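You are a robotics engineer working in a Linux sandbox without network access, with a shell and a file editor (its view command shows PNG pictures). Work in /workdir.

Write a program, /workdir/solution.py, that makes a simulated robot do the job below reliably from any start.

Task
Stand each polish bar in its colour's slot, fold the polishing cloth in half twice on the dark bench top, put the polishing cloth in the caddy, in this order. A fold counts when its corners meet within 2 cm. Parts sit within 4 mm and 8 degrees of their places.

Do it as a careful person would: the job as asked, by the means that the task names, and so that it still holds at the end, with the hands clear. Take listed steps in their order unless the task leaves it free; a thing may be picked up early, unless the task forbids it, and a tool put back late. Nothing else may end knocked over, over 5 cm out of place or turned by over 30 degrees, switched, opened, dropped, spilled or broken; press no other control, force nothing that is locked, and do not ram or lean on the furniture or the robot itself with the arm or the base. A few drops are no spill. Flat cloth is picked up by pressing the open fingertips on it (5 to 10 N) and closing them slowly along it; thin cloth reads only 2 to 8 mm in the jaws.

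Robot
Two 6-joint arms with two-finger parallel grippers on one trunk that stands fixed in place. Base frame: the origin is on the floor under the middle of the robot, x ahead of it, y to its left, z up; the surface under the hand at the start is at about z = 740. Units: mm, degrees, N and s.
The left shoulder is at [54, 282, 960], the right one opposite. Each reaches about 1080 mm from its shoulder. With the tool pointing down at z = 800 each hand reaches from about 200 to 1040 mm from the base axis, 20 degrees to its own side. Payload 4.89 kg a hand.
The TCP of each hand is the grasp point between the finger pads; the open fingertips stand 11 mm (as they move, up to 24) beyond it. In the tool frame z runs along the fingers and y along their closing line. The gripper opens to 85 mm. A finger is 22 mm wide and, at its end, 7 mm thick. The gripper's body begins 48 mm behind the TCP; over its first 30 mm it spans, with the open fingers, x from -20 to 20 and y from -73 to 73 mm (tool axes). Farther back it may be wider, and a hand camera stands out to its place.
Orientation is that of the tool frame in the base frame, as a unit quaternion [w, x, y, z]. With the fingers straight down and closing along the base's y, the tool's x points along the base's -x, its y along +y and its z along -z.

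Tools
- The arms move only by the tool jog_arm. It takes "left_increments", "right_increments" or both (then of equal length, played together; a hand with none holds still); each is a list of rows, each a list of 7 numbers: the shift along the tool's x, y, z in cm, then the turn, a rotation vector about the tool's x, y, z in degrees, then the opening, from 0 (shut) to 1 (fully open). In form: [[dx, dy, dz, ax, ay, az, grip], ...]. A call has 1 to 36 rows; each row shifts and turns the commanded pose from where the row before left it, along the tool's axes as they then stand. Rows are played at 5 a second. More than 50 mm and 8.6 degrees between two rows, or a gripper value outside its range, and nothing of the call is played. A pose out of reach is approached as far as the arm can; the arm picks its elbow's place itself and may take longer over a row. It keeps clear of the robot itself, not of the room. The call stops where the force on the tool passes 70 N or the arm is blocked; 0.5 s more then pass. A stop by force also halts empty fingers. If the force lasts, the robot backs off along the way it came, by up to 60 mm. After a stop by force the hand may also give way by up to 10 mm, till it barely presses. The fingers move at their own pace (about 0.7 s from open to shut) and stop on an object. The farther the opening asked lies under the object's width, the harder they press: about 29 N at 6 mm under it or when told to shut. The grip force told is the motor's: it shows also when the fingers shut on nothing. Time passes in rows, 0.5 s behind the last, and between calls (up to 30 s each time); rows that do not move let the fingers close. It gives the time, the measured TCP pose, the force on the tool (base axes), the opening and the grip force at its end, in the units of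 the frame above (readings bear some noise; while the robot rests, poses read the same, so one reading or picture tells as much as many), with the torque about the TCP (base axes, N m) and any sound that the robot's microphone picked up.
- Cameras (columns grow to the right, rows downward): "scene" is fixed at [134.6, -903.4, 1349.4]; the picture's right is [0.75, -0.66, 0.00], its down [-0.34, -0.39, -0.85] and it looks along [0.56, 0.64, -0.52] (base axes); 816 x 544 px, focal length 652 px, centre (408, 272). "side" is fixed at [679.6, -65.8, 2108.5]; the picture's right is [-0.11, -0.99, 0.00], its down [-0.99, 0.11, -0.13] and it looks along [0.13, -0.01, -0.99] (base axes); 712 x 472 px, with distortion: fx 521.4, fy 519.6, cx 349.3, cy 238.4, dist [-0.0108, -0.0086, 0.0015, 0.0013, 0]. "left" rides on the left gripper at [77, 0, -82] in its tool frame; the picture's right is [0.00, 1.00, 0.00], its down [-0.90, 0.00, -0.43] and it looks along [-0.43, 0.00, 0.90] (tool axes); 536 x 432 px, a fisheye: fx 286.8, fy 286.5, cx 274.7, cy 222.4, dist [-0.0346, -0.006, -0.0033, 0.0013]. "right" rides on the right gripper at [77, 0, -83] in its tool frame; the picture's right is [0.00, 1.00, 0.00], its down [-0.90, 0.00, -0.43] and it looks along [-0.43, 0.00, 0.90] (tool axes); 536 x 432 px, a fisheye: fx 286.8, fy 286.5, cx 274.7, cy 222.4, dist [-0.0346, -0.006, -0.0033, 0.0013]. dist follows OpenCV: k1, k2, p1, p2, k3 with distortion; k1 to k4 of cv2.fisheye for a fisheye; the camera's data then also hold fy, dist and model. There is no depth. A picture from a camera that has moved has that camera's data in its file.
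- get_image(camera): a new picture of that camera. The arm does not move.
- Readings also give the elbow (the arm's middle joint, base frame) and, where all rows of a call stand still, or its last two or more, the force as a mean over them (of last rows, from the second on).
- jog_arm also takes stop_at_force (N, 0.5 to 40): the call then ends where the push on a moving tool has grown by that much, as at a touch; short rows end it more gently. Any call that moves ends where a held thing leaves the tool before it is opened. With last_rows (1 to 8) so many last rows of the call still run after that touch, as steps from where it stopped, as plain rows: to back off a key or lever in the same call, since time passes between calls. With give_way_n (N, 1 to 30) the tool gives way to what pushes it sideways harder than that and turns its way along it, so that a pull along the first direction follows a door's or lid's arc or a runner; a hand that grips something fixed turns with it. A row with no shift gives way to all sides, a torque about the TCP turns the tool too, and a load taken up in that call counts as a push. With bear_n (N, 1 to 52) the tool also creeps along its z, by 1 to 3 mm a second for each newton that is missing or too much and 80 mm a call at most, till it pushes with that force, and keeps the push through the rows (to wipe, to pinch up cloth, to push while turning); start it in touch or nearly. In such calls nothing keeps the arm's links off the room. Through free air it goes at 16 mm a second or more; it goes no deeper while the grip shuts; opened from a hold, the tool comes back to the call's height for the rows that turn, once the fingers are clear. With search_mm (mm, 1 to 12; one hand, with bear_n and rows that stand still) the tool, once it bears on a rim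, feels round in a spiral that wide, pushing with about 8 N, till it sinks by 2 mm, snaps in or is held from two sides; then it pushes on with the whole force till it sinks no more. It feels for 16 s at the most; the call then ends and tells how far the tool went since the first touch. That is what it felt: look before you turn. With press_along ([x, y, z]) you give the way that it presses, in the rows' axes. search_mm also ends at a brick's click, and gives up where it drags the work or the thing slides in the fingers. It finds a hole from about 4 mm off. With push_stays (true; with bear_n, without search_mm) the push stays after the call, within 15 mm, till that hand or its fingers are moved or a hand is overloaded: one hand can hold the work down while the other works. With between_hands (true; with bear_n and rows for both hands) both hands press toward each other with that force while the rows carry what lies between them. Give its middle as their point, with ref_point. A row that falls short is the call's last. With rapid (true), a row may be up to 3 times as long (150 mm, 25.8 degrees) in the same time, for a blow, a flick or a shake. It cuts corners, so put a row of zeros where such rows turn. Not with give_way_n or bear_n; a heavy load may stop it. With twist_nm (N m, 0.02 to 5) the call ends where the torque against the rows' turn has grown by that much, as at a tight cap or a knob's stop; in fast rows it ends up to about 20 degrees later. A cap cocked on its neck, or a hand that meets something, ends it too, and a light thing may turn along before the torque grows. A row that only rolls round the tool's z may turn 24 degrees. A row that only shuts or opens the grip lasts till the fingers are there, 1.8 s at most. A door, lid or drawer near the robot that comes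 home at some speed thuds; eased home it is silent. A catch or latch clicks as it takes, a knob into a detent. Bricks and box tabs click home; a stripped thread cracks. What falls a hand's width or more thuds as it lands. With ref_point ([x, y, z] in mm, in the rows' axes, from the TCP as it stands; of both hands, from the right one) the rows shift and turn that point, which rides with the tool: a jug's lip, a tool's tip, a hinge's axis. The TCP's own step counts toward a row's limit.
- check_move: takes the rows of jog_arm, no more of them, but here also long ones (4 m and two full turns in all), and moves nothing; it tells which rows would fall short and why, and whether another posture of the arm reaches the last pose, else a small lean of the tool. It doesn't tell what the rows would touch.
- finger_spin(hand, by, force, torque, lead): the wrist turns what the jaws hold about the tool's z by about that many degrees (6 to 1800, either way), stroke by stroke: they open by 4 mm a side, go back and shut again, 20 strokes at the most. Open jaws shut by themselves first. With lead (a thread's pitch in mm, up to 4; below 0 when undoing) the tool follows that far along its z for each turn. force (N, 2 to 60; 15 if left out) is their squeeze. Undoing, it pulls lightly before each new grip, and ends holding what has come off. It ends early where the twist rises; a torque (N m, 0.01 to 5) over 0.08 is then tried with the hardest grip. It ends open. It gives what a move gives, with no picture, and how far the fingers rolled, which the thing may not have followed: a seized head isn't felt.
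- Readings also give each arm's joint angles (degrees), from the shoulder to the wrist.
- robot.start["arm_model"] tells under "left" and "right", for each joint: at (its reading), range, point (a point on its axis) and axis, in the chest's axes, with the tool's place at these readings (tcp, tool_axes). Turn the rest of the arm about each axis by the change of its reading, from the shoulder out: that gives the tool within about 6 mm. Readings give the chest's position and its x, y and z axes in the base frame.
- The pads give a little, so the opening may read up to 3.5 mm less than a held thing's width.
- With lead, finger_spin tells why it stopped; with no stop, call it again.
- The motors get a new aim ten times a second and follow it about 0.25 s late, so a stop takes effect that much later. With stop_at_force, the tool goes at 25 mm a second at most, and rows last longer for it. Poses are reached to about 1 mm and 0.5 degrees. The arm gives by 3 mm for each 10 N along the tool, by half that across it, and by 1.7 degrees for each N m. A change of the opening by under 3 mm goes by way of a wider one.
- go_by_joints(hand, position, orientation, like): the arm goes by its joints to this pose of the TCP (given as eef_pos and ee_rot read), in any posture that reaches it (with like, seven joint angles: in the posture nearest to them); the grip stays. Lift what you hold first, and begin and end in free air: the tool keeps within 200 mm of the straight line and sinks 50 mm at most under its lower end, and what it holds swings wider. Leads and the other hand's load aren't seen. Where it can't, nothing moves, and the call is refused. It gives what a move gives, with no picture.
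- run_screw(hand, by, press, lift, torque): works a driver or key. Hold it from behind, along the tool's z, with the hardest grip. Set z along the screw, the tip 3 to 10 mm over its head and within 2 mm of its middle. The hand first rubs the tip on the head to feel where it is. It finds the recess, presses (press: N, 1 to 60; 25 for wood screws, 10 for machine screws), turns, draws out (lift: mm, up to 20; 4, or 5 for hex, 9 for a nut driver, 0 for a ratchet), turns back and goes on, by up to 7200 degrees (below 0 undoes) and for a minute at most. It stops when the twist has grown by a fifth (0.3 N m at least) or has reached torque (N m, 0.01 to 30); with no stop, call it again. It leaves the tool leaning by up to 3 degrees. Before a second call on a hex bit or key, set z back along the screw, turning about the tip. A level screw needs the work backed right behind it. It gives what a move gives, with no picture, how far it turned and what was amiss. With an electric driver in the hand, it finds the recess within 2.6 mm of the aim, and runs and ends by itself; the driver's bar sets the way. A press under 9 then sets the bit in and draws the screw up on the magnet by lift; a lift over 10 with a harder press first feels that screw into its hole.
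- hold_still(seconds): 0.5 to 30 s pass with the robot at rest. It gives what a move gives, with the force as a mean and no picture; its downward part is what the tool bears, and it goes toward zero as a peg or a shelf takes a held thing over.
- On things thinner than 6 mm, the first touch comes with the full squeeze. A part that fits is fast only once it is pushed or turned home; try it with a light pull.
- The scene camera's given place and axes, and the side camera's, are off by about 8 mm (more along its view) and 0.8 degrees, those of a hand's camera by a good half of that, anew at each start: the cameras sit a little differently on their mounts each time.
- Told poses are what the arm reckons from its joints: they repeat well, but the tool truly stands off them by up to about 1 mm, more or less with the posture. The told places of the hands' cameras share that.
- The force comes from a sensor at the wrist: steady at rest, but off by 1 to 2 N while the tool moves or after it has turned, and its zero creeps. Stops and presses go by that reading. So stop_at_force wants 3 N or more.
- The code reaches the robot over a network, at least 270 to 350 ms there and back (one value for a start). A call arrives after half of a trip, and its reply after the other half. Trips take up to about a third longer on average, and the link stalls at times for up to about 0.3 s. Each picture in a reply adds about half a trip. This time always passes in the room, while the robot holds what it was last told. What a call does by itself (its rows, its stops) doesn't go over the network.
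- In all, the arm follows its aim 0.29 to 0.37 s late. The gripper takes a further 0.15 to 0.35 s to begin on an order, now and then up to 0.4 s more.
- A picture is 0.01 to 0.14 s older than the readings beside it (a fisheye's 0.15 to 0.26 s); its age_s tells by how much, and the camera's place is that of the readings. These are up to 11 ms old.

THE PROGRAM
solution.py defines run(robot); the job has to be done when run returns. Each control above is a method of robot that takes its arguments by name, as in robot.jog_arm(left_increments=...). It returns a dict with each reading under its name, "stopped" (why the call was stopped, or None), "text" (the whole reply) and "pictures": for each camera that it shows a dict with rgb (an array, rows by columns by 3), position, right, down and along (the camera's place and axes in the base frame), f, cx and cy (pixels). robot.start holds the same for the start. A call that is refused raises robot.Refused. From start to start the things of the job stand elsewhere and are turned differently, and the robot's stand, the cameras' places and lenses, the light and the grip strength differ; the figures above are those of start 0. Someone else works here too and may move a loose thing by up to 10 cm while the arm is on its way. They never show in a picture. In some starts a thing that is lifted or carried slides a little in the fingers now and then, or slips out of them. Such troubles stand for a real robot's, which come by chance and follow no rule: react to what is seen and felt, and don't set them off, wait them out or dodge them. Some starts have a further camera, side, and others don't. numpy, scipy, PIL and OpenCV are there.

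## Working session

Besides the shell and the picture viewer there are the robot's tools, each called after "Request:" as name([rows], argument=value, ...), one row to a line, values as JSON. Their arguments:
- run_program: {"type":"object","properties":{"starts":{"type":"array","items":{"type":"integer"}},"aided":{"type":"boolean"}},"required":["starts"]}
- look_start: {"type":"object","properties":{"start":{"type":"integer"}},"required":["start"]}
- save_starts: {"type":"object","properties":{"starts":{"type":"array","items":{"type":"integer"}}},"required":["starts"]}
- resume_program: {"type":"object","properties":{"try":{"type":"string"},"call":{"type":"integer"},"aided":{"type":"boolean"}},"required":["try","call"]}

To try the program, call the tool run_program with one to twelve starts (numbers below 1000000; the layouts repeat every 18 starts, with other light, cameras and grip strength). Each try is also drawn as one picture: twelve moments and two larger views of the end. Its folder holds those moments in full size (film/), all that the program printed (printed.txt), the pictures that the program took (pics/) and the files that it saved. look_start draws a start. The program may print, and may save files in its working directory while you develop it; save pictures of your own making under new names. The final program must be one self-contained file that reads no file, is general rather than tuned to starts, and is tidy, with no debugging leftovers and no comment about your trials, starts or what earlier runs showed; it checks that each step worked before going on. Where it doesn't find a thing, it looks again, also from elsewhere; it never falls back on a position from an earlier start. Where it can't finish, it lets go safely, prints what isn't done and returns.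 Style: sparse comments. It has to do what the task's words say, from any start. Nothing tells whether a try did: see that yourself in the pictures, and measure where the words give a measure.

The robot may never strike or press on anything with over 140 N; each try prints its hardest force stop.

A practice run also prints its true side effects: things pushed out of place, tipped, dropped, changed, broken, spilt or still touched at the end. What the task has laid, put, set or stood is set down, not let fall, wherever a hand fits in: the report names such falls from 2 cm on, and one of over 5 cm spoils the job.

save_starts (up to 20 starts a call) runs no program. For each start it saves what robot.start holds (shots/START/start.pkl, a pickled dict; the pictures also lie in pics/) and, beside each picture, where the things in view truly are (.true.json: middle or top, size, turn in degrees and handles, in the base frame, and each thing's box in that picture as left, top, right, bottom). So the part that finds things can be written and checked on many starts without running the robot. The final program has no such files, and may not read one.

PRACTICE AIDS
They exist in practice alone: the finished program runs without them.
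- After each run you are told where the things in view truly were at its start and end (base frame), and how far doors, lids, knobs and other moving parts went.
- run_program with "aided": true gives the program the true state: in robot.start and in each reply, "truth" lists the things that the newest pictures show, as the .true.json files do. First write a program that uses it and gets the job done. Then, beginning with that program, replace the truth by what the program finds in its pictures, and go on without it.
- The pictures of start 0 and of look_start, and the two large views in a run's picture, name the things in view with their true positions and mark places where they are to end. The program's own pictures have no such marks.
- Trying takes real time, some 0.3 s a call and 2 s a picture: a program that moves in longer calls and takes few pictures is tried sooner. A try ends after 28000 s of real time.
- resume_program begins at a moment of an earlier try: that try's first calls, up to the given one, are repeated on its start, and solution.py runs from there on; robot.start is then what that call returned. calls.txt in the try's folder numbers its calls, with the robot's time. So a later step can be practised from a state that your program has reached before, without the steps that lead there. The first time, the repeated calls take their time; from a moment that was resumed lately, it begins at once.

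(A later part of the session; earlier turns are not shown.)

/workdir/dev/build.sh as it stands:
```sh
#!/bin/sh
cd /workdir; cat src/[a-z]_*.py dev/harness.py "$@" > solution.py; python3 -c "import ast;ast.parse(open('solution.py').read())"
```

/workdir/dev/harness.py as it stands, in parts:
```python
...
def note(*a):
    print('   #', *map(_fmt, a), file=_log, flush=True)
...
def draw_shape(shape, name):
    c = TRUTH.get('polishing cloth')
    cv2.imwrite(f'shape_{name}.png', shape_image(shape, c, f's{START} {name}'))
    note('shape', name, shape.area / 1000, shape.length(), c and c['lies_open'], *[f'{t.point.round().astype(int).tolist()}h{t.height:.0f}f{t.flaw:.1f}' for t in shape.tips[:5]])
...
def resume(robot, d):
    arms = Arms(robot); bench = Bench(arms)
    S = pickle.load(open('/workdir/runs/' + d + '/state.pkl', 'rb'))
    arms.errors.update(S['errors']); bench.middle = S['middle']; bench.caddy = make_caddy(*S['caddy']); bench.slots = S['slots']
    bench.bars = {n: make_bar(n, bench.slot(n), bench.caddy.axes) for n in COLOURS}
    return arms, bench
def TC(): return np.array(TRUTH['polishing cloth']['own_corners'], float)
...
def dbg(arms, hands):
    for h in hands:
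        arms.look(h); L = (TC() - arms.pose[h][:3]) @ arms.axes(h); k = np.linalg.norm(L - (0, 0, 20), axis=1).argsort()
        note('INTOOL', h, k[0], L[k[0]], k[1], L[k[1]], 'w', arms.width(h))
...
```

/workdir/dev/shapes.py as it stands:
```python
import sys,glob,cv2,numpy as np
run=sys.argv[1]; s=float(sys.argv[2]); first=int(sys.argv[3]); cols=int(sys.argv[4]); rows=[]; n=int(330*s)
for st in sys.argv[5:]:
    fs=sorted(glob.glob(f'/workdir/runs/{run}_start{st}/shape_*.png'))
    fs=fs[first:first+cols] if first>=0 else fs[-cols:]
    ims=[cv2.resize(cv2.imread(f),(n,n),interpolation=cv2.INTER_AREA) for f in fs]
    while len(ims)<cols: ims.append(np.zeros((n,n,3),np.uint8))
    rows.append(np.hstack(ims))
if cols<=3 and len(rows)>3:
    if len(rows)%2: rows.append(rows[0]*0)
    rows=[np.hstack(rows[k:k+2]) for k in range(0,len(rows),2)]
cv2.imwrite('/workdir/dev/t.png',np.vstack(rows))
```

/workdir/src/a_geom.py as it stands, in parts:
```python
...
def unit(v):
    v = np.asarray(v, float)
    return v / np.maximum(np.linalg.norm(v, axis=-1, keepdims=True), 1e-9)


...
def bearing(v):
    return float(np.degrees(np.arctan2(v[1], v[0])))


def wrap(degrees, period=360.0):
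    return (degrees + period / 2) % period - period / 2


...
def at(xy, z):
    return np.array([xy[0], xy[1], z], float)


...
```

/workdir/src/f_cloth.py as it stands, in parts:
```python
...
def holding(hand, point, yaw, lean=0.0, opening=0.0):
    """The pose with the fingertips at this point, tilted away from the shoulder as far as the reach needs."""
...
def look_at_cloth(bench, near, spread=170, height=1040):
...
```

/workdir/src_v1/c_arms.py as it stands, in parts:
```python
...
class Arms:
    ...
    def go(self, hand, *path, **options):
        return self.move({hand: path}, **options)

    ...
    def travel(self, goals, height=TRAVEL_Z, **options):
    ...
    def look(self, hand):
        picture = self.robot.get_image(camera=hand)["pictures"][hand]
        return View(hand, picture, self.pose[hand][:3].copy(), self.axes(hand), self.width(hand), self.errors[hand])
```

```bash
cd /workdir; for s in 1 2 3 10 11 12 16; do echo == $s; sed -n '/BARS DONE/,$p' runs/013_start$s/log.txt | grep -E '#' | grep -vE 'press|TRUE' | cut -c1-200; done
```

```text
== 1
   # BARS DONE 160 [815, 0]
   # shape 0 24.77 214.71565 0.27 [1027, 319]h1f2.1 [855, 321]h3f4.0 [869, 170]h8f5.2 [877, 358]h3f5.3 [1035, 214]h9f6.9
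   # ROOM [790, 40]
   # INTOOL left 3 [11.9, 0.6, 23.3] 1 [79.6, -80.0, 23.5] w 2.00
   # lay 1.70
   # shape 1 44.43 407.7987 0.47 [782, -56]h5f1.8 [829, -8]h1f5.7 [783, 352]h8f7.2 [806, 349]h1f7.3 [726, 0]h1f9.9
   # INTOOL left 1 [-6.1, -0.2, 15.6] 0 [46.0, -165.6, 48.6] w 2.40
   # lay 2.40
   # shape 2 54.05 413.83105 0.56 [828, 349]h6f6.4 [805, 364]h5f6.6 [677, 37]h14f6.7 [732, -31]h17f6.9
   # INTOOL left 1 [-2.4, 0.6, 16.9] 0 [-36.7, -152.2, 45.2] w 2.40
   # lay 2.40
   # shape 3 64.69 418.90067 0.67 [822, 354]h11f5.9 [684, 50]h9f6.3 [779, -47]h10f6.5 [796, 365]h5f7.9 [770, 350]h14f9.8
   # INTOOL left 3 [-12.0, 0.8, 24.5] 0 [118.0, -113.5, 49.0] w 1.70
   # lay 1.70
   # shape 4 41.04 362.93924 0.43 [860, 77]h7f3.6 [806, 362]h11f6.0 [689, 17]h12f6.5 [664, 42]h19f6.6 [759, 352]h11f6.6
   # pair 42.89 [805.6, 361.7] [860.1, 76.8] 11.00 7.00 (-22, -45, 0) (46, 45, 10)
   # INTOOL left 3 [-5.8, 1.3, 23.1] 0 [-135.7, -187.3, 48.5] w 2.00
   # INTOOL right 2 [9.9, 0.2, 23.3] 0 [-8.1, 8.5, 52.7] w 2.00
   # stretched 257.67 gap 115.67
   # lay [949.9, 161.9, 750.3] [950.2, -82.4, 750.2] [-44.6, 5.3, 2.7] [44.5, 10.9, -4.9]
   # INTOOL left 3 [-5.7, 1.5, 23.8] 2 [-171.3, -183.3, 32.6] w 2.00
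   # INTOOL right 2 [9.8, 0.5, 23.2] 3 [-172.3, 168.3, 41.8] w 2.00
   # shape 5 97.68 429.02957 0.98 [644, 183]h1f1.5 [961, -102]h12f5.2 [657, -106]h3f5.8 [958, 164]h32f8.6
   # FLAT 251
   # fold1 [[643.0, 183.0, 741.0], [656.0, -102.0, 748.0]] [[966.0, 175.0, 741.0], [968.0, -102.0, 743.0]] (134, 44, -10) (-135, -45, -16)
   # INTOOL left 3 [-5.9, -1.6, 24.1] 2 [159.8, 166.7, 53.4] w 2.40
   # INTOOL right 2 [-12.3, -0.5, 23.0] 3 [151.0, -167.5, 68.6] w 2.00
   # INTOOL left 3 [-6.1, -0.9, 24.3] 0 [1.3, 27.4, 33.2] w 2.40
   # INTOOL right 2 [-10.1, 0.6, 23.2] 1 [-7.8, -22.8, 27.2] w 2.00
   # shape f1 49.75 334.71503 0.50 [804, -109]h6f3.2 [801, 188]h13f3.8 [641, 170]h21f6.7 [670, -109]h1f7.0 [657, -95]h22f7.3
   # FOLD1 269 [[643.0, 180.0, 741.0], [662.0, -102.0, 749.0], [659.0, -89.0, 771.0], [653.0, 181.0, 756.0]] 01:283 02:271 03:18 12:26 13:283 23:270
   # fold2 0.50 34 0
   # INTOOL left 3 [63.6, 25.7, 23.8] 0 [75.6, 24.6, 38.7] w 2.40
   # INTOOL left 3 [25.6, 39.9, 22.5] 1 [58.0, -18.8, 31.7] w 2.40
   # shape f2 31.00 272.7082 0.33 [806, -106]h4f1.6 [608, 79]h1f2.8 [802, 36]h12f5.1 [638, 110]h23f6.0 [654, -92]h23f7.5
   # FOLD2 285 [[607.0, 80.0, 741.0], [663.0, -101.0, 749.0], [656.0, -87.0, 770.0], [697.0, -47.0, 760.0]] 01:190 02:176 03:157 12:26 13:65 23:58
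   # INTOOL right 0 [95.2, 18.2, 38.6] 3 [9.0, -112.1, 21.1] w 2.00
   # INTOOL right 0 [49.3, 32.7, 92.8] 1 [14.9, -16.6, 213.8] w 2.00
   # INTOOL right 2 [34.1, -6.2, 38.3] 0 [38.1, -10.2, 38.2] w 2.00
   # CADDY 298 [[784.0, -354.0, 749.0], [808.0, -514.0, 753.0], [787.0, -351.0, 749.0], [839.0, -447.0, 749.0]] 01:162 02:4 03:108 12:164 13:74 23:109
== 2
   # BARS DONE 149 [815, 0]
   # shape 0 23.55 209.05658 0.26 [1055, 345]h1f2.2 [891, 215]h2f4.6 [902, 244]h3f5.8 [880, 335]h4f6.4 [922, 191]h6f7.1
   # ROOM [790, 40]
   # INTOOL left 3 [9.5, 0.3, 24.9] 1 [69.5, -85.3, 13.5] w 2.10
   # lay 2.10
   # shape 1 38.13 377.71686 0.41 [807, -26]h8f2.3 [848, 59]h1f4.7 [847, 106]h4f6.0 [689, 78]h21f6.9 [808, 346]h16f6.9
   # pair 36.33 [808.2, 345.9] [847.4, 105.6] 16.00 4.00 (-35, -45, 0) (74, 45, 16)
   # INTOOL left 3 [10.4, 0.6, 24.0] 0 [-106.6, -180.2, 48.4] w 2.10
   # INTOOL right 2 [14.0, -32.3, 48.3] 0 [24.1, 40.6, 45.4] w 0.00
   # shape 2 38.37 371.50037 0.41 [805, -23]h10f2.7 [852, 59]h1f4.3 [689, 78]h22f6.9 [847, 107]h4f6.9 [772, 346]h13f7.3
   # pair 35.28 [812.6, 338.0] [846.5, 107.4] 19.00 4.00 (-37, -45, 0) (77, 45, 16)
   # INTOOL left 3 [14.8, -0.2, 24.5] 0 [-103.3, -174.0, 50.1] w 2.10
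   # INTOOL right 2 [15.0, -34.7, 49.1] 0 [23.0, 39.4, 46.4] w 0.00
   # shape 3 38.29 371.15094 0.41 [805, -23]h9f2.6 [852, 61]h2f4.5 [737, 303]h1f5.5 [848, 107]h1f5.9 [771, 346]h7f6.5
   # pair 25.82 [804.9, 335.7] [848.2, 107.0] 23.00 1.00 (-33, -45, 0) (72, 45, 16)
   # INTOOL left 3 [8.4, 0.0, 23.7] 0 [-97.7, -173.1, 50.1] w 2.10
   # INTOOL right 2 [17.8, -25.6, 47.3] 0 [28.1, 40.3, 44.4] w 0.00
   # shape 4 37.62 364.41672 0.40 [807, -21]h9f2.4 [851, 64]h1f4.4 [688, 76]h19f6.6 [735, 301]h2f6.8 [802, 336]h26f7.0
   # pair 28.19 [801.5, 336.1] [841.1, 110.3] 26.00 5.00 (-32, -45, 0) (77, 45, 16)
   # INTOOL left 3 [4.3, 0.1, 16.3] 0 [-95.7, -175.6, 49.0] w 2.10
   # INTOOL right 2 [21.2, -32.0, 46.8] 0 [24.7, 33.8, 45.4] w 2.10
   # stretched 244.44 gap 102.44
   # lay [951.0, 155.6, 750.2] [950.2, -77.2, 750.8] [-45.0, 5.3, 3.2] [44.2, 11.2, -4.9]
   # INTOOL left 3 [3.9, 0.7, 16.8] 2 [9.3, -192.9, 20.6] w 2.10
   # INTOOL right 1 [139.4, 34.7, -9.9] 2 [28.3, 173.3, 12.2] w 2.10
   # shape 5 50.49 352.02054 0.51 [724, -16]h3f2.0 [823, -151]h11f4.2 [891, -153]h5f6.0 [983, 159]h22f6.6 [948, 173]h16f7.9
   # pair 29.96 [983.2, 159.3] [723.8, -16.2] 22.00 3.00 (-51, 135, 22) (84, 45, 0)
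   # INTOOL left 3 [19.9, -0.2, 18.9] 2 [21.1, -194.4, 44.6] w 2.10
   # INTOOL right 0 [2.9, -0.2, 13.9] 2 [-50.4, -49.0, 47.9] w 2.10
   # stretched 309.12 gap 161.22
   # lay [919.0, 187.9, 749.7] [918.7, -108.2, 749.0] [135.1, 0.1, 0.3] [45.1, 2.6, -0.9]
   # INTOOL left 3 [23.3, 6.4, 15.7] 2 [-200.3, 143.2, 27.9] w 1.80
   # INTOOL right 0 [3.6, -0.1, 16.8] 1 [183.4, 186.9, 20.6] w 2.10
   # shape 6 95.95 438.31107 0.97 [656, -106]h1f0.7 [676, 227]h6f3.0 [944, -117]h11f5.7 [937, 209]h3f6.2 [958, 179]h10f6.7
== 3
   # BARS DONE 134 [815, 0]
   # shape 0 21.04 202.98734 0.23 [819, 232]h1f2.5 [906, 383]h1f3.7 [907, 200]h19f4.6 [762, 338]h12f5.4 [842, 350]h6f6.9
   # ROOM [790, 40]
   # INTOOL left 2 [27.6, 35.3, 28.8] 1 [-58.4, 15.8, 47.4] w 0.00
   # shape 1 22.00 207.10344 0.24 [908, 383]h1f1.9 [840, 343]h1f5.7 [761, 338]h9f5.8 [765, 298]h7f6.8 [906, 195]h14f6.9
   # pair 31.07 [907.6, 383.1] [814.3, 206.9] 1.00 17.00 (-18, 135, 0) (74, 45, 35)
   # INTOOL left 3 [-0.7, 1.1, 24.4] 1 [45.7, -79.9, 48.6] w 2.50
   # INTOOL right 2 [14.9, -0.3, -3.5] 1 [-33.5, 27.9, 83.9] w 2.10
   # stretched 240.58 gap 96.58
   # lay [948.9, 156.0, 750.3] [948.2, -77.3, 750.0] [134.7, -5.5, -2.4] [44.9, 10.9, -4.5]
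   # INTOOL left 3 [-1.4, -0.1, 24.1] 2 [165.3, 176.4, 12.5] w 2.50
   # INTOOL right 2 [8.6, 0.2, 1.8] 3 [-164.6, 165.7, 42.4] w 2.50
   # shape 2 86.93 417.76334 0.89 [675, 218]h2f1.0 [1023, -12]h2f1.3 [699, -69]h7f2.2 [977, 223]h18f7.5
   # pair 20.10 [674.5, 218.4] [699.2, -68.5] 2.00 7.00 (-136, -45, 0) (141, 45, 0)
   # INTOOL left 0 [1.4, -0.6, 23.5] 1 [-155.4, 193.8, 9.3] w 0.80
   # INTOOL right 1 [3.0, -0.0, 11.4] 0 [-170.9, -179.6, 21.1] w 1.50
   # stretched 285.87 gap 143.87
   # lay [950.1, 176.1, 751.1] [950.1, -97.0, 750.4] [-45.0, 5.3, 3.2] [44.6, 11.0, -5.0]
   # INTOOL left 1 [-192.7, -199.4, 19.7] 3 [-93.9, -309.7, 20.6] w 0.00
   # INTOOL right 1 [4.8, 0.4, 11.1] 3 [114.5, 98.9, -2.7] w 1.50
   # shape 3 28.89 320.82065 0.31 [647, -140]h1f3.2 [957, -98]h3f4.5 [696, -15]h27f6.2 [639, -91]h21f6.9 [745, -155]h7f7.4
   # INTOOL left 2 [6.5, 7.2, 27.9] 0 [9.9, -50.3, 19.1] w 1.50
   # lay 1.50
   # shape 4 34.05 357.63553 0.36 [731, 154]h1f3.7 [785, 359]h1f4.8 [822, 357]h12f6.7 [863, 33]h38f8.0 [882, 128]h18f8.8
   # INTOOL left 2 [2.8, 0.4, 21.9] 3 [111.7, -157.2, 47.6] w 2.50
   # lay 2.50
   # shape 5 42.44 421.31094 0.45 [712, 177]h1f3.8 [794, -15]h1f4.6 [863, 296]h2f6.0 [803, 372]h7f6.8 [868, 33]h19f8.2
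   # INTOOL left 1 [39.8, 10.5, 48.7] 3 [21.3, -53.6, 48.0] w 2.50
   # lay 2.50
   # shape 6 34.61 323.94672 0.37 [775, 366]h2f4.5 [698, 81]h14f5.4 [730, 47]h1f6.1 [884, 197]h18f6.3 [822, 350]h8f7.9
== 10
   # BARS DONE 119 [865, 0]
   # shape 0 23.48 218.36272 0.25 [1013, 391]h2f1.4 [894, 246]h2f3.3 [892, 211]h3f5.0 [899, 273]h1f7.6 [870, 379]h9f7.7
   # ROOM [840, 40]
   # INTOOL left 3 [12.2, 4.9, 28.5] 1 [68.0, -75.5, 33.2] w 2.00
   # lay 2.00
   # shape 1 40.25 385.13705 0.43 [721, 149]h6f4.1 [760, 51]h6f5.3 [903, -17]h3f5.9 [892, 122]h12f6.5 [862, 342]h14f7.1
   # pair 42.82 [838.8, 354.2] [892.2, 121.8] 7.00 12.00 (3, -45, 0) (66, 45, 28)
   # INTOOL left 3 [-7.2, 0.5, 23.7] 0 [56.7, -191.6, 48.9] w 2.40
   # INTOOL right 2 [26.6, -7.4, 36.8] 0 [38.0, 71.4, 35.6] w 0.80
   # stretched 245.07 gap 103.07
   # lay [1003.5, 155.9, 753.9] [1000.9, -75.7, 753.5] [-43.6, 16.0, 9.1] [43.0, 21.9, -10.1]
   # INTOOL left 3 [-8.3, -0.1, 24.1] 2 [77.7, -240.7, -27.9] w 2.40
   # INTOOL right 3 [-159.7, 156.7, 55.4] 2 [68.5, 240.1, -39.3] w 0.00
   # shape 2 36.80 340.21057 0.40 [717, 57]h7f4.0 [773, 43]h3f4.3 [1014, 130]h16f6.6 [683, 182]h10f6.9 [999, 169]h12f7.1
   # pair 36.78 [1014.1, 130.4] [773.2, 43.5] 16.00 3.00 (-63, -45, 35) (-15, 45, 0)
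   # INTOOL left 3 [10.0, 0.5, 19.5] 2 [32.9, -232.1, 26.6] w 2.40
   # INTOOL right 2 [1.2, -25.9, 39.5] 0 [82.9, 50.5, 35.8] w 2.00
   # stretched 260.41 gap 118.41
   # lay [999.0, 164.1, 749.5] [1000.1, -82.8, 751.4] [-44.0, 15.5, 8.8] [43.3, 22.1, -9.9]
   # INTOOL left 3 [9.8, 1.0, 19.8] 2 [133.5, -174.4, -32.1] w 2.40
   # INTOOL right 0 [52.6, 25.0, 8.2] 1 [163.5, 30.7, -36.9] w 2.00
   # shape 3 62.46 366.94806 0.63 [857, -180]h1f1.3 [774, 137]h4f2.3 [1006, -128]h17f4.5 [1002, 146]h10f6.8 [980, 165]h35f8.7
   # pair 8.39 [773.7, 136.7] [856.6, -179.8] 4.00 1.00 (-124, -45, 0) (148, 45, 0)
   # INTOOL left 2 [-0.1, 0.0, 23.5] 3 [143.3, 123.7, 15.7] w 2.00
   # INTOOL right 1 [-1.8, 0.0, 25.2] 0 [30.2, -76.9, 46.7] w 2.40
   # stretched 300.38 gap 158.38
   # lay [969.6, 185.3, 749.5] [970.1, -104.1, 750.3] [-45.0, 7.5, 4.4] [44.1, 13.4, -6.2]
   # INTOOL left 2 [-2.6, -0.6, 23.8] 3 [201.2, -131.8, -4.1] w 2.00
   # INTOOL right 1 [-2.5, 0.4, 25.9] 0 [179.2, 199.3, -31.2] w 2.40
   # shape 4 97.24 429.9615 0.99 [701, -91]h1f1.4 [734, 232]h1f2.9 [1016, 204]h3f3.5 [987, -116]h1f5.7
   # pair 10.27 [734.1, 232.5] [701.2, -90.6] 1.00 1.00 (-131, -45, 0) (128, 45, 0)
   # INTOOL left 3 [-0.3, 0.3, 23.6] 2 [165.9, 204.5, 41.4] w 2.40
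   # INTOOL right 0 [-1.7, 0.4, 23.9] 1 [182.3, -182.3, 31.8] w 1.20
   # stretched 323.73 gap 181.73
   # lay [969.2, 196.6, 750.4] [969.2, -115.2, 749.6] [-44.8, 7.7, 4.4] [44.7, 10.6, -5.3]
   # INTOOL left 3 [-1.7, -0.6, 24.6] 1 [159.1, -146.5, 0.4] w 2.40
   # INTOOL right 3 [-218.8, 219.0, 44.2] 0 [4.8, 346.2, -13.8] w 0.00
   # shape 5 36.25 287.337 0.39 [724, 284]h10f3.7 [973, 216]h3f5.5 [988, 177]h3f5.7 [694, 169]h47f7.4 [970, 149]h9f9.0
   # pair 100.64 [973.2, 216.0] [714.8, 131.6] 3.00 35.00 (-44, 135, 10) (15, 45, 0)
   # INTOOL left 3 [-5.1, 0.0, 0.2] 1 [159.7, -129.4, 22.1] w 2.40
   # INTOOL right 0 [-0.7, 0.7, 12.5] 1 [-54.9, 38.7, 46.0] w 2.80
   # stretched 301.05 gap 153.81
   # lay [970.9, 188.0, 750.1] [970.5, -110.0, 751.1] [135.4, -7.8, -4.8] [44.2, 13.0, -6.9]
   # INTOOL left 3 [-3.0, 0.0, -0.7] 0 [-54.3, 161.7, 11.9] w 2.40
   # INTOOL right 2 [22.2, 129.5, -0.2] 1 [124.7, 68.9, -17.4] w 2.40
   # shape 6 55.56 383.6885 0.56 [832, -156]h11f4.3 [976, 190]h10f4.9 [799, 97]h14f4.9 [980, -131]h12f6.0 [1007, 183]h11f6.8
== 11
   # BARS DONE 119 [815, 0]
   # shape 0 23.89 217.84468 0.26 [1025, 446]h1f3.2 [855, 394]h2f3.7 [914, 266]h10f5.4 [859, 358]h2f5.8 [936, 397]h1f6.0
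   # ROOM [790, 40]
   # INTOOL left 3 [6.2, 1.1, 26.7] 1 [70.1, -100.3, 26.5] w 2.50
   # lay 2.50
   # shape 1 66.77 401.54593 0.69 [948, 127]h4f2.9 [751, -48]h11f4.2 [652, 49]h8f6.1 [766, 347]h16f8.6 [806, 347]h16f9.2
   # pair 28.59 [948.1, 127.1] [751.4, -48.1] 4.00 11.00 (-88, -45, 22) (5, 45, 0)
   # INTOOL left 2 [5.7, 12.0, 33.8] 0 [-23.5, -141.7, 63.0] w 1.50
   # INTOOL right 1 [-0.3, -0.2, 1.7] 0 [-39.8, 107.2, 47.7] w 2.00
   # stretched 290.83 gap 148.83
   # lay [919.7, 176.6, 749.7] [919.6, -99.6, 748.7] [-45.0, 0.3, -0.0] [44.8, 2.9, -1.2]
   # INTOOL left 2 [7.9, 12.5, 32.7] 3 [215.0, -169.3, 31.8] w 1.50
   # INTOOL right 1 [-0.4, -0.3, 1.6] 0 [210.3, 179.0, 11.4] w 2.00
   # shape 2 94.11 433.14865 0.96 [645, -122]h6f1.9 [937, -114]h10f2.8 [648, 207]h1f3.6 [926, 172]h4f5.0 [904, 202]h2f7.6
   # pair 21.93 [648.5, 206.8] [645.1, -121.6] 1.00 6.00 (-132, -45, 0) (140, 45, 0)
   # INTOOL left 3 [0.9, -0.1, 24.8] 2 [174.5, 188.3, 47.6] w 2.50
   # INTOOL right 0 [-1.1, -0.2, 17.5] 1 [214.7, -168.0, 37.3] w 1.50
   # stretched 295.18 gap 153.18
   # lay [919.1, 181.8, 749.3] [919.5, -103.0, 749.9] [-44.9, -0.3, 0.0] [44.9, 2.7, -1.2]
   # INTOOL left 3 [0.2, 0.1, 24.2] 2 [211.2, -162.3, 30.1] w 2.50
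   # INTOOL right 0 [-0.6, -0.5, 17.9] 1 [205.1, 187.5, 19.1] w 1.50
   # shape 3 98.78 435.27585 1.00 [642, -114]h1f1.1 [655, 214]h7f3.4 [930, -120]h13f4.4 [917, 210]h2f4.9 [945, 177]h5f7.3
   # pair 20.41 [655.0, 213.7] [641.8, -114.4] 7.00 1.00 (-137, -45, 0) (131, 45, 0)
   # INTOOL left 2 [1.3, -0.7, 24.8] 3 [178.2, 174.9, 35.8] w 2.00
   # INTOOL right 1 [0.9, 0.6, 24.5] 0 [193.8, -184.4, 38.1] w 2.50
   # stretched 298.24 gap 156.24
   # lay [920.8, 184.1, 750.9] [918.4, -104.9, 749.0] [-44.8, -0.1, 0.2] [44.9, 2.2, -1.4]
   # INTOOL left 2 [-0.2, 0.1, 23.9] 3 [201.3, -178.8, 33.5] w 2.00
   # INTOOL right 1 [-0.3, -0.5, 24.9] 0 [203.7, 170.4, 20.1] w 2.50
   # shape 4 98.21 434.1273 1.00 [655, -128]h1f2.0 [941, 197]h8f3.2 [655, 198]h1f4.3 [916, -128]h4f4.8 [949, -85]h3f5.5
   # pair 21.51 [654.7, 197.9] [655.0, -127.8] 1.00 1.00 (-128, -45, 0) (133, 45, 0)
   # INTOOL left 3 [-0.6, -0.8, 24.0] 2 [176.7, 194.5, 41.9] w 2.50
   # INTOOL right 0 [-0.7, 0.8, 24.8] 1 [159.1, -174.4, 37.6] w 1.50
   # stretched 295.74 gap 153.74
   # lay [919.5, 183.2, 748.9] [919.1, -103.1, 749.2] [-44.9, 0.1, -0.1] [45.0, 2.6, -1.2]
   # INTOOL left 3 [-0.5, 0.2, 23.8] 2 [207.6, -170.7, 31.4] w 2.50
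   # INTOOL right 0 [-2.8, 0.1, 24.3] 1 [200.7, 180.0, 19.2] w 1.50
   # shape 5 97.95 434.65607 0.99 [655, 208]h2f2.8 [650, -118]h2f3.3 [919, 208]h4f5.7 [943, 175]h8f8.6 [937, -112]h14f11.1
   # pair 21.38 [654.6, 208.1] [650.4, -117.5] 2.00 2.00 (-134, -45, 0) (131, 45, 0)
   # INTOOL left 2 [-6.8, -0.5, 16.6] 3 [170.7, 174.3, 37.8] w 2.00
   # INTOOL right 1 [0.1, 0.4, 24.1] 0 [186.4, -189.4, 40.7] w 2.50
   # stretched 293.96 gap 151.96
   # lay [919.1, 183.1, 749.5] [919.3, -102.3, 749.6] [-44.7, -0.2, 0.2] [44.9, 2.7, -1.2]
   # INTOOL left 2 [-8.5, -0.2, 15.5] 3 [199.6, -158.1, 32.7] w 2.00
   # INTOOL right 1 [-0.0, 0.4, 23.5] 0 [198.7, 177.5, 12.3] w 2.50
   # shape 6 97.16 429.02277 0.97 [653, -118]h5f3.7 [667, 209]h1f4.1 [916, -128]h2f4.6 [941, 196]h14f7.1 [944, -88]h11f7.3
== 12
   # BARS DONE 165 [815, 0]
   # shape 0 19.48 194.80028 0.22 [1022, 369]h3f2.8 [870, 331]h3f3.4 [902, 258]h1f3.5 [875, 364]h2f4.4 [941, 206]h4f6.5
   # ROOM [790, 40]
   # INTOOL left 3 [5.2, -0.1, 18.2] 1 [71.7, -60.9, 32.4] w 2.40
   # lay 2.00
   # shape 1 57.37 406.33304 0.59 [904, 175]h4f2.9 [782, -47]h10f3.3 [673, 47]h7f6.4 [791, 359]h7f6.5 [814, 349]h9f7.8
   # pair 9.81 [904.3, 175.1] [781.8, -47.0] 4.00 10.00 (-95, -45, 0) (19, 45, 0)
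   # INTOOL left 2 [-0.8, 0.4, 25.1] 0 [-47.0, -99.8, 47.0] w 1.60
   # INTOOL right 1 [-1.5, 0.1, 5.6] 0 [-50.3, 157.0, 48.9] w 1.60
   # stretched 306.49 gap 164.49
   # lay [920.0, 189.7, 750.8] [918.4, -105.8, 748.8] [-44.7, -0.2, 0.3] [45.1, 2.4, -1.4]
   # INTOOL left 2 [-1.2, 0.2, 24.8] 3 [205.6, -174.6, 25.8] w 1.60
   # INTOOL right 1 [-1.7, -0.3, 5.8] 0 [207.0, 188.2, 17.5] w 1.60
   # shape 2 97.14 436.2118 0.97 [640, -119]h2f1.5 [931, -117]h10f4.0 [932, 202]h12f4.2 [652, 208]h9f6.4 [673, 216]h10f9.4
   # FLAT 208
   # fold1 [[651.0, 210.0, 749.0], [638.0, -120.0, 742.0]] [[936.0, 203.0, 751.0], [934.0, -117.0, 751.0]] (134, 44, 0) (-135, -45, -10)
   # INTOOL left 2 [8.4, 0.3, 14.0] 3 [-202.4, 175.1, 25.0] w 2.00
   # INTOOL right 1 [-2.6, 0.2, 8.3] 2 [194.3, -190.5, 49.9] w 1.60
   # INTOOL left 2 [7.3, 0.8, 13.7] 3 [1.3, 24.2, 27.7] w 2.00
   # INTOOL right 1 [-3.3, 0.0, 8.1] 0 [-1.2, -22.0, 33.0] w 1.60
   # shape f1 48.53 360.75427 0.50 [642, -117]h2f1.6 [781, -114]h16f4.1 [773, 216]h18f4.4 [638, 193]h11f7.2 [653, 211]h8f8.5
   # FOLD1 226 [[641.0, -118.0, 742.0], [640.0, -112.0, 745.0], [637.0, 192.0, 750.0], [648.0, 209.0, 749.0]] 01:7 02:310 03:327 12:304 13:321 23:20
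   # fold2 0.50 34 45
   # INTOOL left 3 [54.6, 23.3, 30.5] 2 [69.6, 21.4, 27.6] w 6.00
   # INTOOL left 3 [45.5, 37.2, 18.8] 2 [75.8, 3.4, -2.3] w 6.00
   # shape f2 24.58 218.47414 0.25 [641, 47]h11f3.0 [787, 46]h12f3.6 [636, -112]h7f4.0 [777, -116]h22f5.3
   # FOLD2 243 [[641.0, -117.0, 742.0], [640.0, -112.0, 745.0], [635.0, -112.0, 746.0], [651.0, -106.0, 756.0]] 01:6 02:9 03:20 12:5 13:17 23:20
   # INTOOL right 3 [61.2, -112.4, 25.9] 1 [71.0, -116.8, 35.9] w 7.20
   # INTOOL right 3 [49.1, -19.3, 147.1] 2 [62.1, -16.3, 164.0] w 7.20
   # INTOOL right 0 [58.4, -82.3, 38.9] 3 [39.5, -100.3, 25.9] w 7.20
   # CADDY 256 [[764.0, -364.0, 749.0], [775.0, -404.0, 749.0], [774.0, -397.0, 752.0], [785.0, -383.0, 761.0]] 01:41 02:35 03:31 12:8 13:26 23:20
== 16
   # BARS DONE 197 [815, 0]
   # shape 0 26.04 229.19243 0.29 [843, 197]h8f4.7 [826, 341]h4f5.5 [1002, 320]h17f5.9 [1008, 214]h7f6.5 [840, 370]h9f7.0
   # ROOM [790, 40]
   # INTOOL left 0 [10.3, 0.6, 26.4] 1 [24.2, -56.6, 44.7] w 3.20
   # lay 3.20
   # shape 1 30.15 374.94244 0.33 [723, 142]h4f5.0 [723, 34]h2f5.0 [820, 90]h2f5.3 [780, 364]h12f6.2 [748, -3]h18f6.3
   # pair 24.23 [779.7, 363.9] [819.8, 90.3] 12.00 2.00 (-126, -45, 0) (25, 45, 10)
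   # INTOOL left 0 [3.9, -1.0, 26.9] 1 [-140.0, 125.9, 48.2] w 8.40
   # INTOOL right 3 [-1.4, 0.5, 24.4] 1 [-20.0, 35.2, 52.6] w 2.00
   # stretched 297.33 gap 155.33
   # lay [919.0, 183.9, 747.9] [918.6, -103.3, 748.1] [-44.9, -0.1, -0.0] [44.9, 2.4, -1.0]
   # INTOOL left 0 [1.4, -1.3, 20.8] 1 [197.5, -165.8, 19.3] w 2.80
   # INTOOL right 3 [-1.8, -0.1, 25.1] 2 [208.4, 188.5, 18.9] w 1.60
   # shape 2 97.64 435.42285 0.98 [639, -116]h1f1.0 [932, 198]h16f5.4 [930, -102]h13f6.7 [666, 218]h5f7.4 [648, 201]h12f7.8
   # pair 21.83 [665.7, 217.8] [638.6, -116.1] 5.00 1.00 (-157, -45, 0) (136, 45, 0)
   # INTOOL left 1 [-7.2, 0.9, 11.4] 0 [240.6, 90.5, 32.3] w 2.40
   # INTOOL right 2 [-0.7, 0.1, 24.9] 3 [202.2, -175.7, 48.0] w 1.60
   # stretched 298.85 gap 156.85
   # lay [919.6, 185.2, 749.5] [919.4, -103.5, 750.8] [-45.0, 0.2, 0.1] [45.1, 2.6, -0.8]
   # INTOOL left 1 [-7.5, 0.2, 11.5] 0 [184.8, -141.3, 31.6] w 2.40
   # INTOOL right 2 [-1.4, 0.6, 24.8] 3 [169.9, 164.1, 13.5] w 1.60
   # shape 3 86.72 408.04565 0.88 [689, 213]h1f2.4 [922, -121]h6f2.5 [682, -112]h3f5.6 [966, 180]h1f5.7 [934, 207]h11f8.3
   # pair 15.35 [689.2, 213.3] [682.1, -112.2] 1.00 3.00 (-133, -45, 0) (134, 45, 0)
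   # INTOOL left 0 [1.9, -0.8, 24.5] 1 [162.9, 180.2, 48.9] w 2.00
   # INTOOL right 3 [-2.1, 0.7, 15.2] 2 [136.2, -124.6, 25.1] w 2.40
   # stretched 299.29 gap 157.29
   # lay [920.4, 184.0, 749.7] [920.1, -104.7, 750.3] [-44.9, 0.3, -0.0] [45.0, 2.5, -1.3]
   # INTOOL left 0 [1.0, -1.0, 24.7] 1 [186.4, -173.3, 21.9] w 2.00
   # INTOOL right 3 [-3.7, 0.4, 14.4] 2 [203.8, 178.4, 20.6] w 2.40
   # shape 4 98.07 430.38058 0.99 [652, -124]h1f2.1 [654, 190]h8f5.3 [934, 195]h19f6.1 [945, -93]h4f7.1 [914, -128]h3f7.3
   # pair 20.76 [934.2, 194.5] [932.4, -112.3] 19.00 11.00 (-48, -45, 0) (48, 45, 10)
   # INTOOL left 0 [4.4, -0.3, 1.5] 1 [176.0, -170.2, 38.0] w 2.00
   # INTOOL right 3 [2.0, 0.5, 8.7] 2 [202.0, 173.8, 14.7] w 2.40
   # stretched 288.99 gap 146.99
   # lay [919.6, 178.5, 749.8] [919.8, -98.3, 749.7] [-44.8, 0.1, 0.1] [45.2, 2.9, -1.0]
   # INTOOL left 0 [3.5, 0.0, 1.8] 1 [188.8, -172.6, 22.1] w 1.60
   # INTOOL right 3 [1.6, 1.2, 8.5] 2 [210.6, 166.9, 19.0] w 2.40
   # shape 5 96.94 433.30017 0.97 [653, -129]h1f1.7 [937, 195]h15f4.3 [933, -116]h9f4.7 [652, 187]h6f4.8 [669, 202]h6f7.9
   # pair 14.36 [937.1, 194.7] [932.8, -115.6] 15.00 9.00 (-51, -45, 10) (39, 45, 10)
   # INTOOL left 0 [-7.5, 0.1, 8.3] 1 [170.3, -189.3, 9.3] w 1.60
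   # INTOOL right 3 [3.3, 0.2, 20.8] 0 [-168.7, 201.8, 36.9] w 2.40
   # stretched 284.79 gap 142.79
   # lay [950.5, 176.5, 749.9] [950.7, -96.7, 750.0] [-45.0, 5.3, 3.2] [44.7, 10.8, -5.2]
   # INTOOL left 0 [-7.8, -0.5, 8.4] 1 [189.2, -182.7, -4.8] w 1.60
   # INTOOL right 3 [3.6, -0.8, 20.2] 0 [-193.4, 185.7, 27.2] w 2.40
   # shape 6 97.25 436.5706 0.98 [684, -138]h1f3.2 [963, 195]h12f4.6 [674, 179]h9f5.9 [965, -111]h5f6.4 [692, 196]h6f7.2
   # FLAT 324
   # fold1 [[686.0, 182.0, 751.0], [681.0, -137.0, 741.0]] [[966.0, 196.0, 751.0], [962.0, -115.0, 741.0]] (136, 46, -10) (-133, -43, -16)
   # INTOOL left 0 [-1.9, 0.5, 11.8] 1 [-192.4, 176.7, -8.0] w 1.60
   # INTOOL right 3 [-6.7, 0.5, 24.0] 2 [-210.4, -156.3, -22.1] w 2.40
   # INTOOL left 0 [-1.2, -0.7, 12.5] 1 [0.7, 17.1, 29.4] w 1.60
   # INTOOL right 3 [-5.8, 0.5, 24.4] 2 [8.4, -44.5, 35.8] w 2.80
   # shape f1 43.68 355.65796 0.45 [663, -140]h3f2.1 [787, -149]h14f4.9 [799, 184]h18f5.1 [685, 173]h30f7.9 [698, 188]h15f9.9
   # FOLD1 342 [[694.0, 171.0, 775.0], [689.0, 178.0, 752.0], [661.0, -140.0, 741.0], [703.0, -117.0, 766.0]] 01:25 02:315 03:288 12:319 13:296 23:54
   # fold2 0.50 34 0
   # INTOOL left 1 [35.9, -0.6, 9.7] 0 [49.4, -31.3, 12.4] w 8.00
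   # INTOOL left 0 [27.7, 12.5, 36.5] 3 [59.8, -2.4, 22.5] w 8.00
   # shape f2 25.04 237.87889 0.27 [662, -136]h2f1.7 [800, 16]h8f3.2 [788, -148]h12f3.7 [676, 62]h14f4.1 [644, 9]h18f6.2
   # FOLD2 358 [[700.0, -104.0, 743.0], [679.0, -3.0, 763.0], [661.0, -137.0, 741.0], [667.0, -117.0, 757.0]] 01:105 02:51 03:38 12:137 13:115 23:26
   # INTOOL right 1 [45.2, -22.4, 16.7] 0 [14.6, -120.0, 34.4] w 2.40
   # INTOOL right 1 [57.3, -38.4, 98.8] 2 [33.6, 22.0, 208.1] w 2.40
   # INTOOL right 3 [-30.7, -68.7, 34.1] 1 [75.4, -62.3, 38.4] w 2.40
   # CADDY 371 [[847.0, -385.0, 756.0], [741.0, -322.0, 749.0], [782.0, -373.0, 749.0], [851.0, -327.0, 754.0]] 01:124 02:66 03:58 12:65 13:110 23:83
```

```bash
cd /workdir; free -g; cat /sys/fs/cgroup/memory.max /sys/fs/cgroup/memory.events 2>/dev/null; du -sh runs; df -h . | tail -1; python3 dev/shapes.py 013 1.3 -1 3 1 12 16
```

```text
               total        used        free      shared  buff/cache   available
Mem:               3           0           3           0           0           3
Swap:              0           0           0
3.2G	runs
/dev/vda        252G  4.8G   77G   6% /
```

View /workdir/dev/t.png

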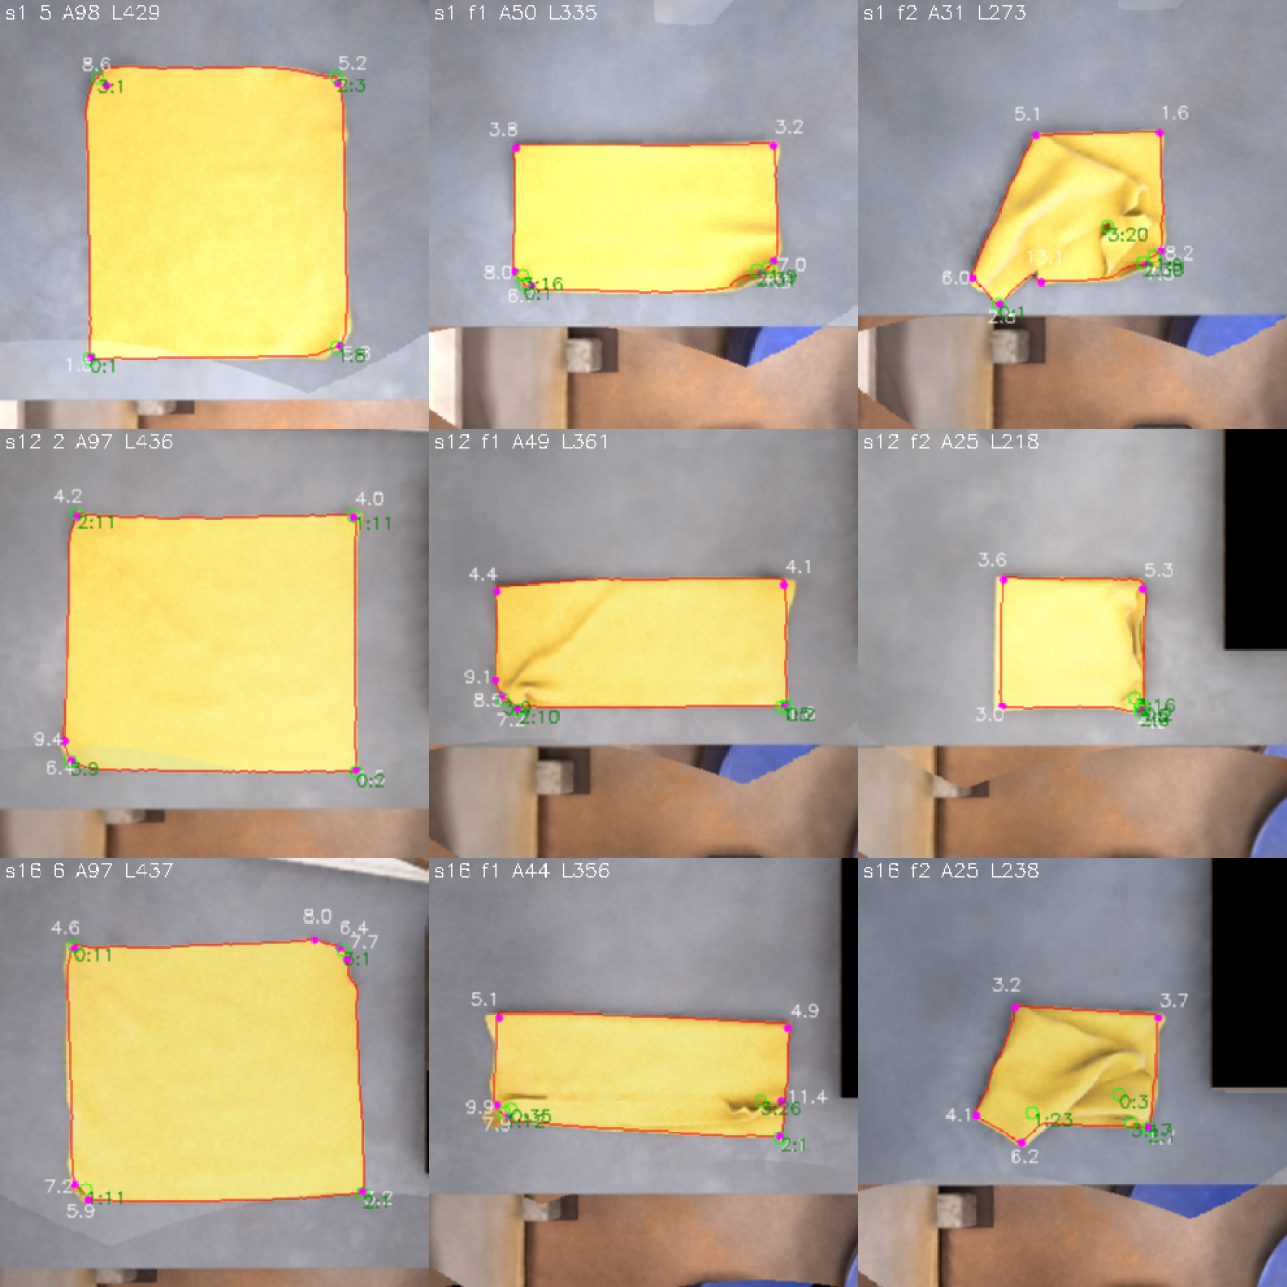

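```bash
cd /workdir; dmesg 2>/dev/null | tail -12 | cut -c1-200; for s in 1 2 12 16; do grep -E '^\[.*t=' runs/013_start$s/log.txt | tail -1 | cut -c1-40; done; python3 dev/shapes.py 013 0.75 1 3 0 1 2 3 4 5 6 10 11 12 16
```

```text
[297] t=640/2105 r n=6 p=[820.9,-348.6,9
[256] t=531/1855 r n=6 p=[729.6,-129.7,1
[255] t=533/1810 r n=6 p=[822.0,-277.6,9
[370] t=779/2502 r n=6 p=[820.5,-257.8,9
```

View /workdir/dev/t.png

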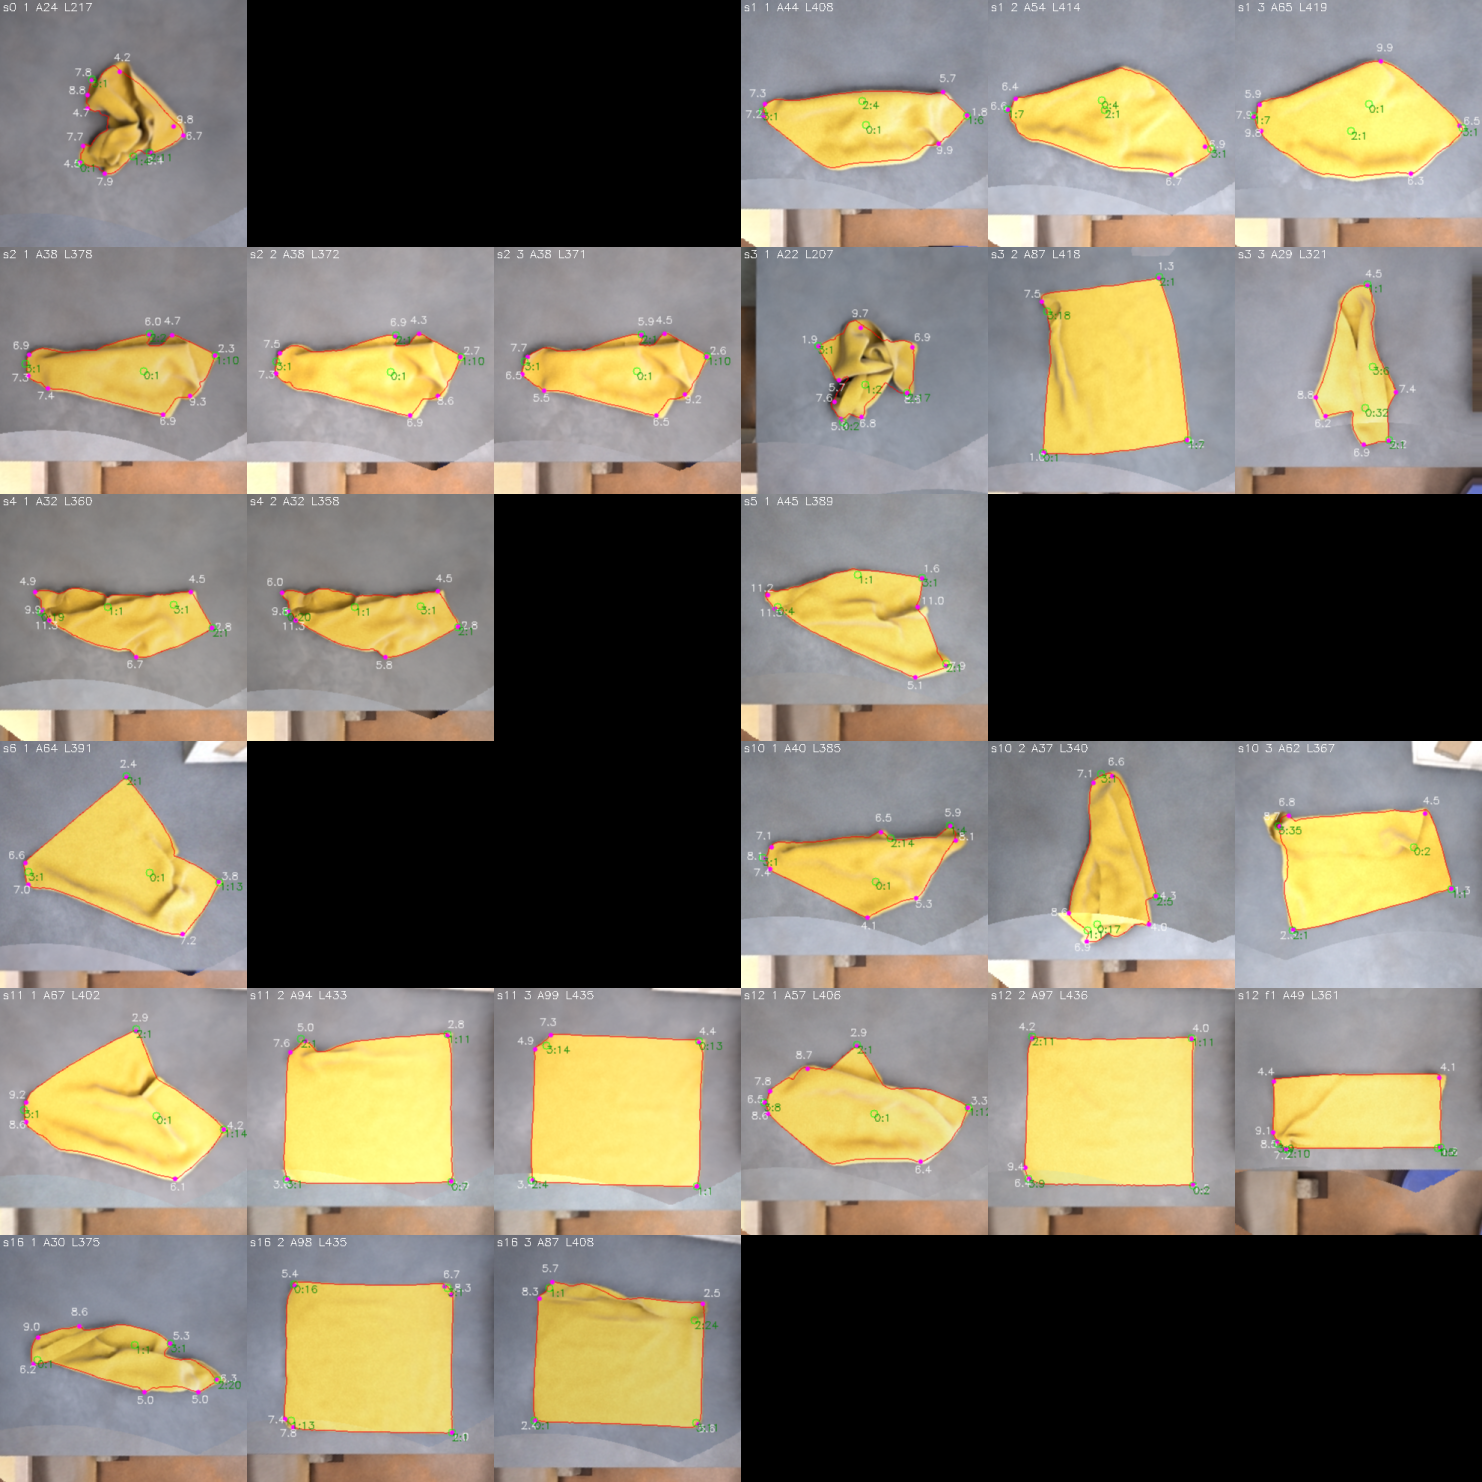

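```bash
cd /workdir; cat > dev/x1.py <<'EOF'
def tipmove(arms, hand, pts, yaw, opening=0, **k):
    return arms.go(hand, *(np.append(holding(hand, np.array(p, float), yaw, 0, opening), opening) for p in pts), **k)
def state(arms, hand, tag):
    arms.look(hand); note(tag, TC())
def main(robot):
    arms, bench = resume(robot, '013_start12')
    state(arms, 'left', 'begin')
    C = TC(); mid = C.mean(0)
    def out(k):
        C = TC(); a, b = C[(k + 1) % 4], C[(k - 1) % 4]
        return -unit(at(unit(a - C[k]) + unit(b - C[k]), 0))
    def hover(hand, xy, yaw, opening=0):
        arms.travel({hand: np.append(holding(hand, at(xy, 790), yaw), opening)}, 860)
    # a: press
    for k, hand, mode in ((2, 'left', 'press'), (1, 'right', 'sweep'), (3, 'left', 'sweep'), (2, 'left', 'rub'), (3, 'left', 'rub')):
        c = TC()[k]; o = out(k); yaw = wrap(bearing(o) + 90, 180)
        if mode == 'press':
            hover(hand, c - 6 * o, yaw)
            tipmove(arms, hand, [at(c - 6 * o, 760)], yaw, step=15); tipmove(arms, hand, [at(c - 2 * o, 738)], yaw, step=4)
            state(arms, hand, 'pressed'); robot.hold_still(seconds=3)
            tipmove(arms, hand, [at(c - 2 * o, 800)], yaw, step=12)
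        else:
            z = 744 if mode == 'sweep' else 741
            hover(hand, c - 50 * o, yaw)
            tipmove(arms, hand, [at(c - 50 * o, 760)], yaw, step=15); tipmove(arms, hand, [at(c - 40 * o, z + 3), at(c - 25 * o, z)], yaw, step=4)
            tipmove(arms, hand, [at(c + 25 * o, z)], yaw, step=5)
            tipmove(arms, hand, [at(c + 25 * o, 800)], yaw, step=12)
        state(arms, hand, f'{mode} {k}')
    # tent pinch and its reverse
    for k, hand, margin, opening in ((0, 'right', 14, 44), (0, 'right', 22, 56)):
        c = TC()[k]; o = out(k); yaw = wrap(bearing(o) + 90, 180); m = c - (margin + opening / 2) * o
        hover(hand, m, yaw, opening)
        tipmove(arms, hand, [at(m, 752)], yaw, opening, step=15); tipmove(arms, hand, [at(m, 738.5)], yaw, opening, step=4)
        ws = np.linspace(opening, 0, 10)
        arms.go(hand, *(np.append(holding(hand, at(m, 740), yaw, 0, w), w) for w in ws))
        state(arms, hand, f'tent shut {margin} {opening}')
        tipmove(arms, hand, [at(m, 790)], yaw, step=10); dbg(arms, [hand])
        tipmove(arms, hand, [at(m, 739)], yaw, step=6); state(arms, hand, 'down')
        arms.go(hand, *(np.append(holding(hand, at(m, 739.5), yaw, 0, w), w) for w in np.linspace(0, opening + 6, 10)))
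        tipmove(arms, hand, [at(m, 800)], yaw, opening + 6, step=12); state(arms, hand, 'reversed')
    draw_shape(look_at_cloth(bench, mid), 'x')
EOF
sh dev/build.sh dev/x1.py
```

```text
(no output)
```

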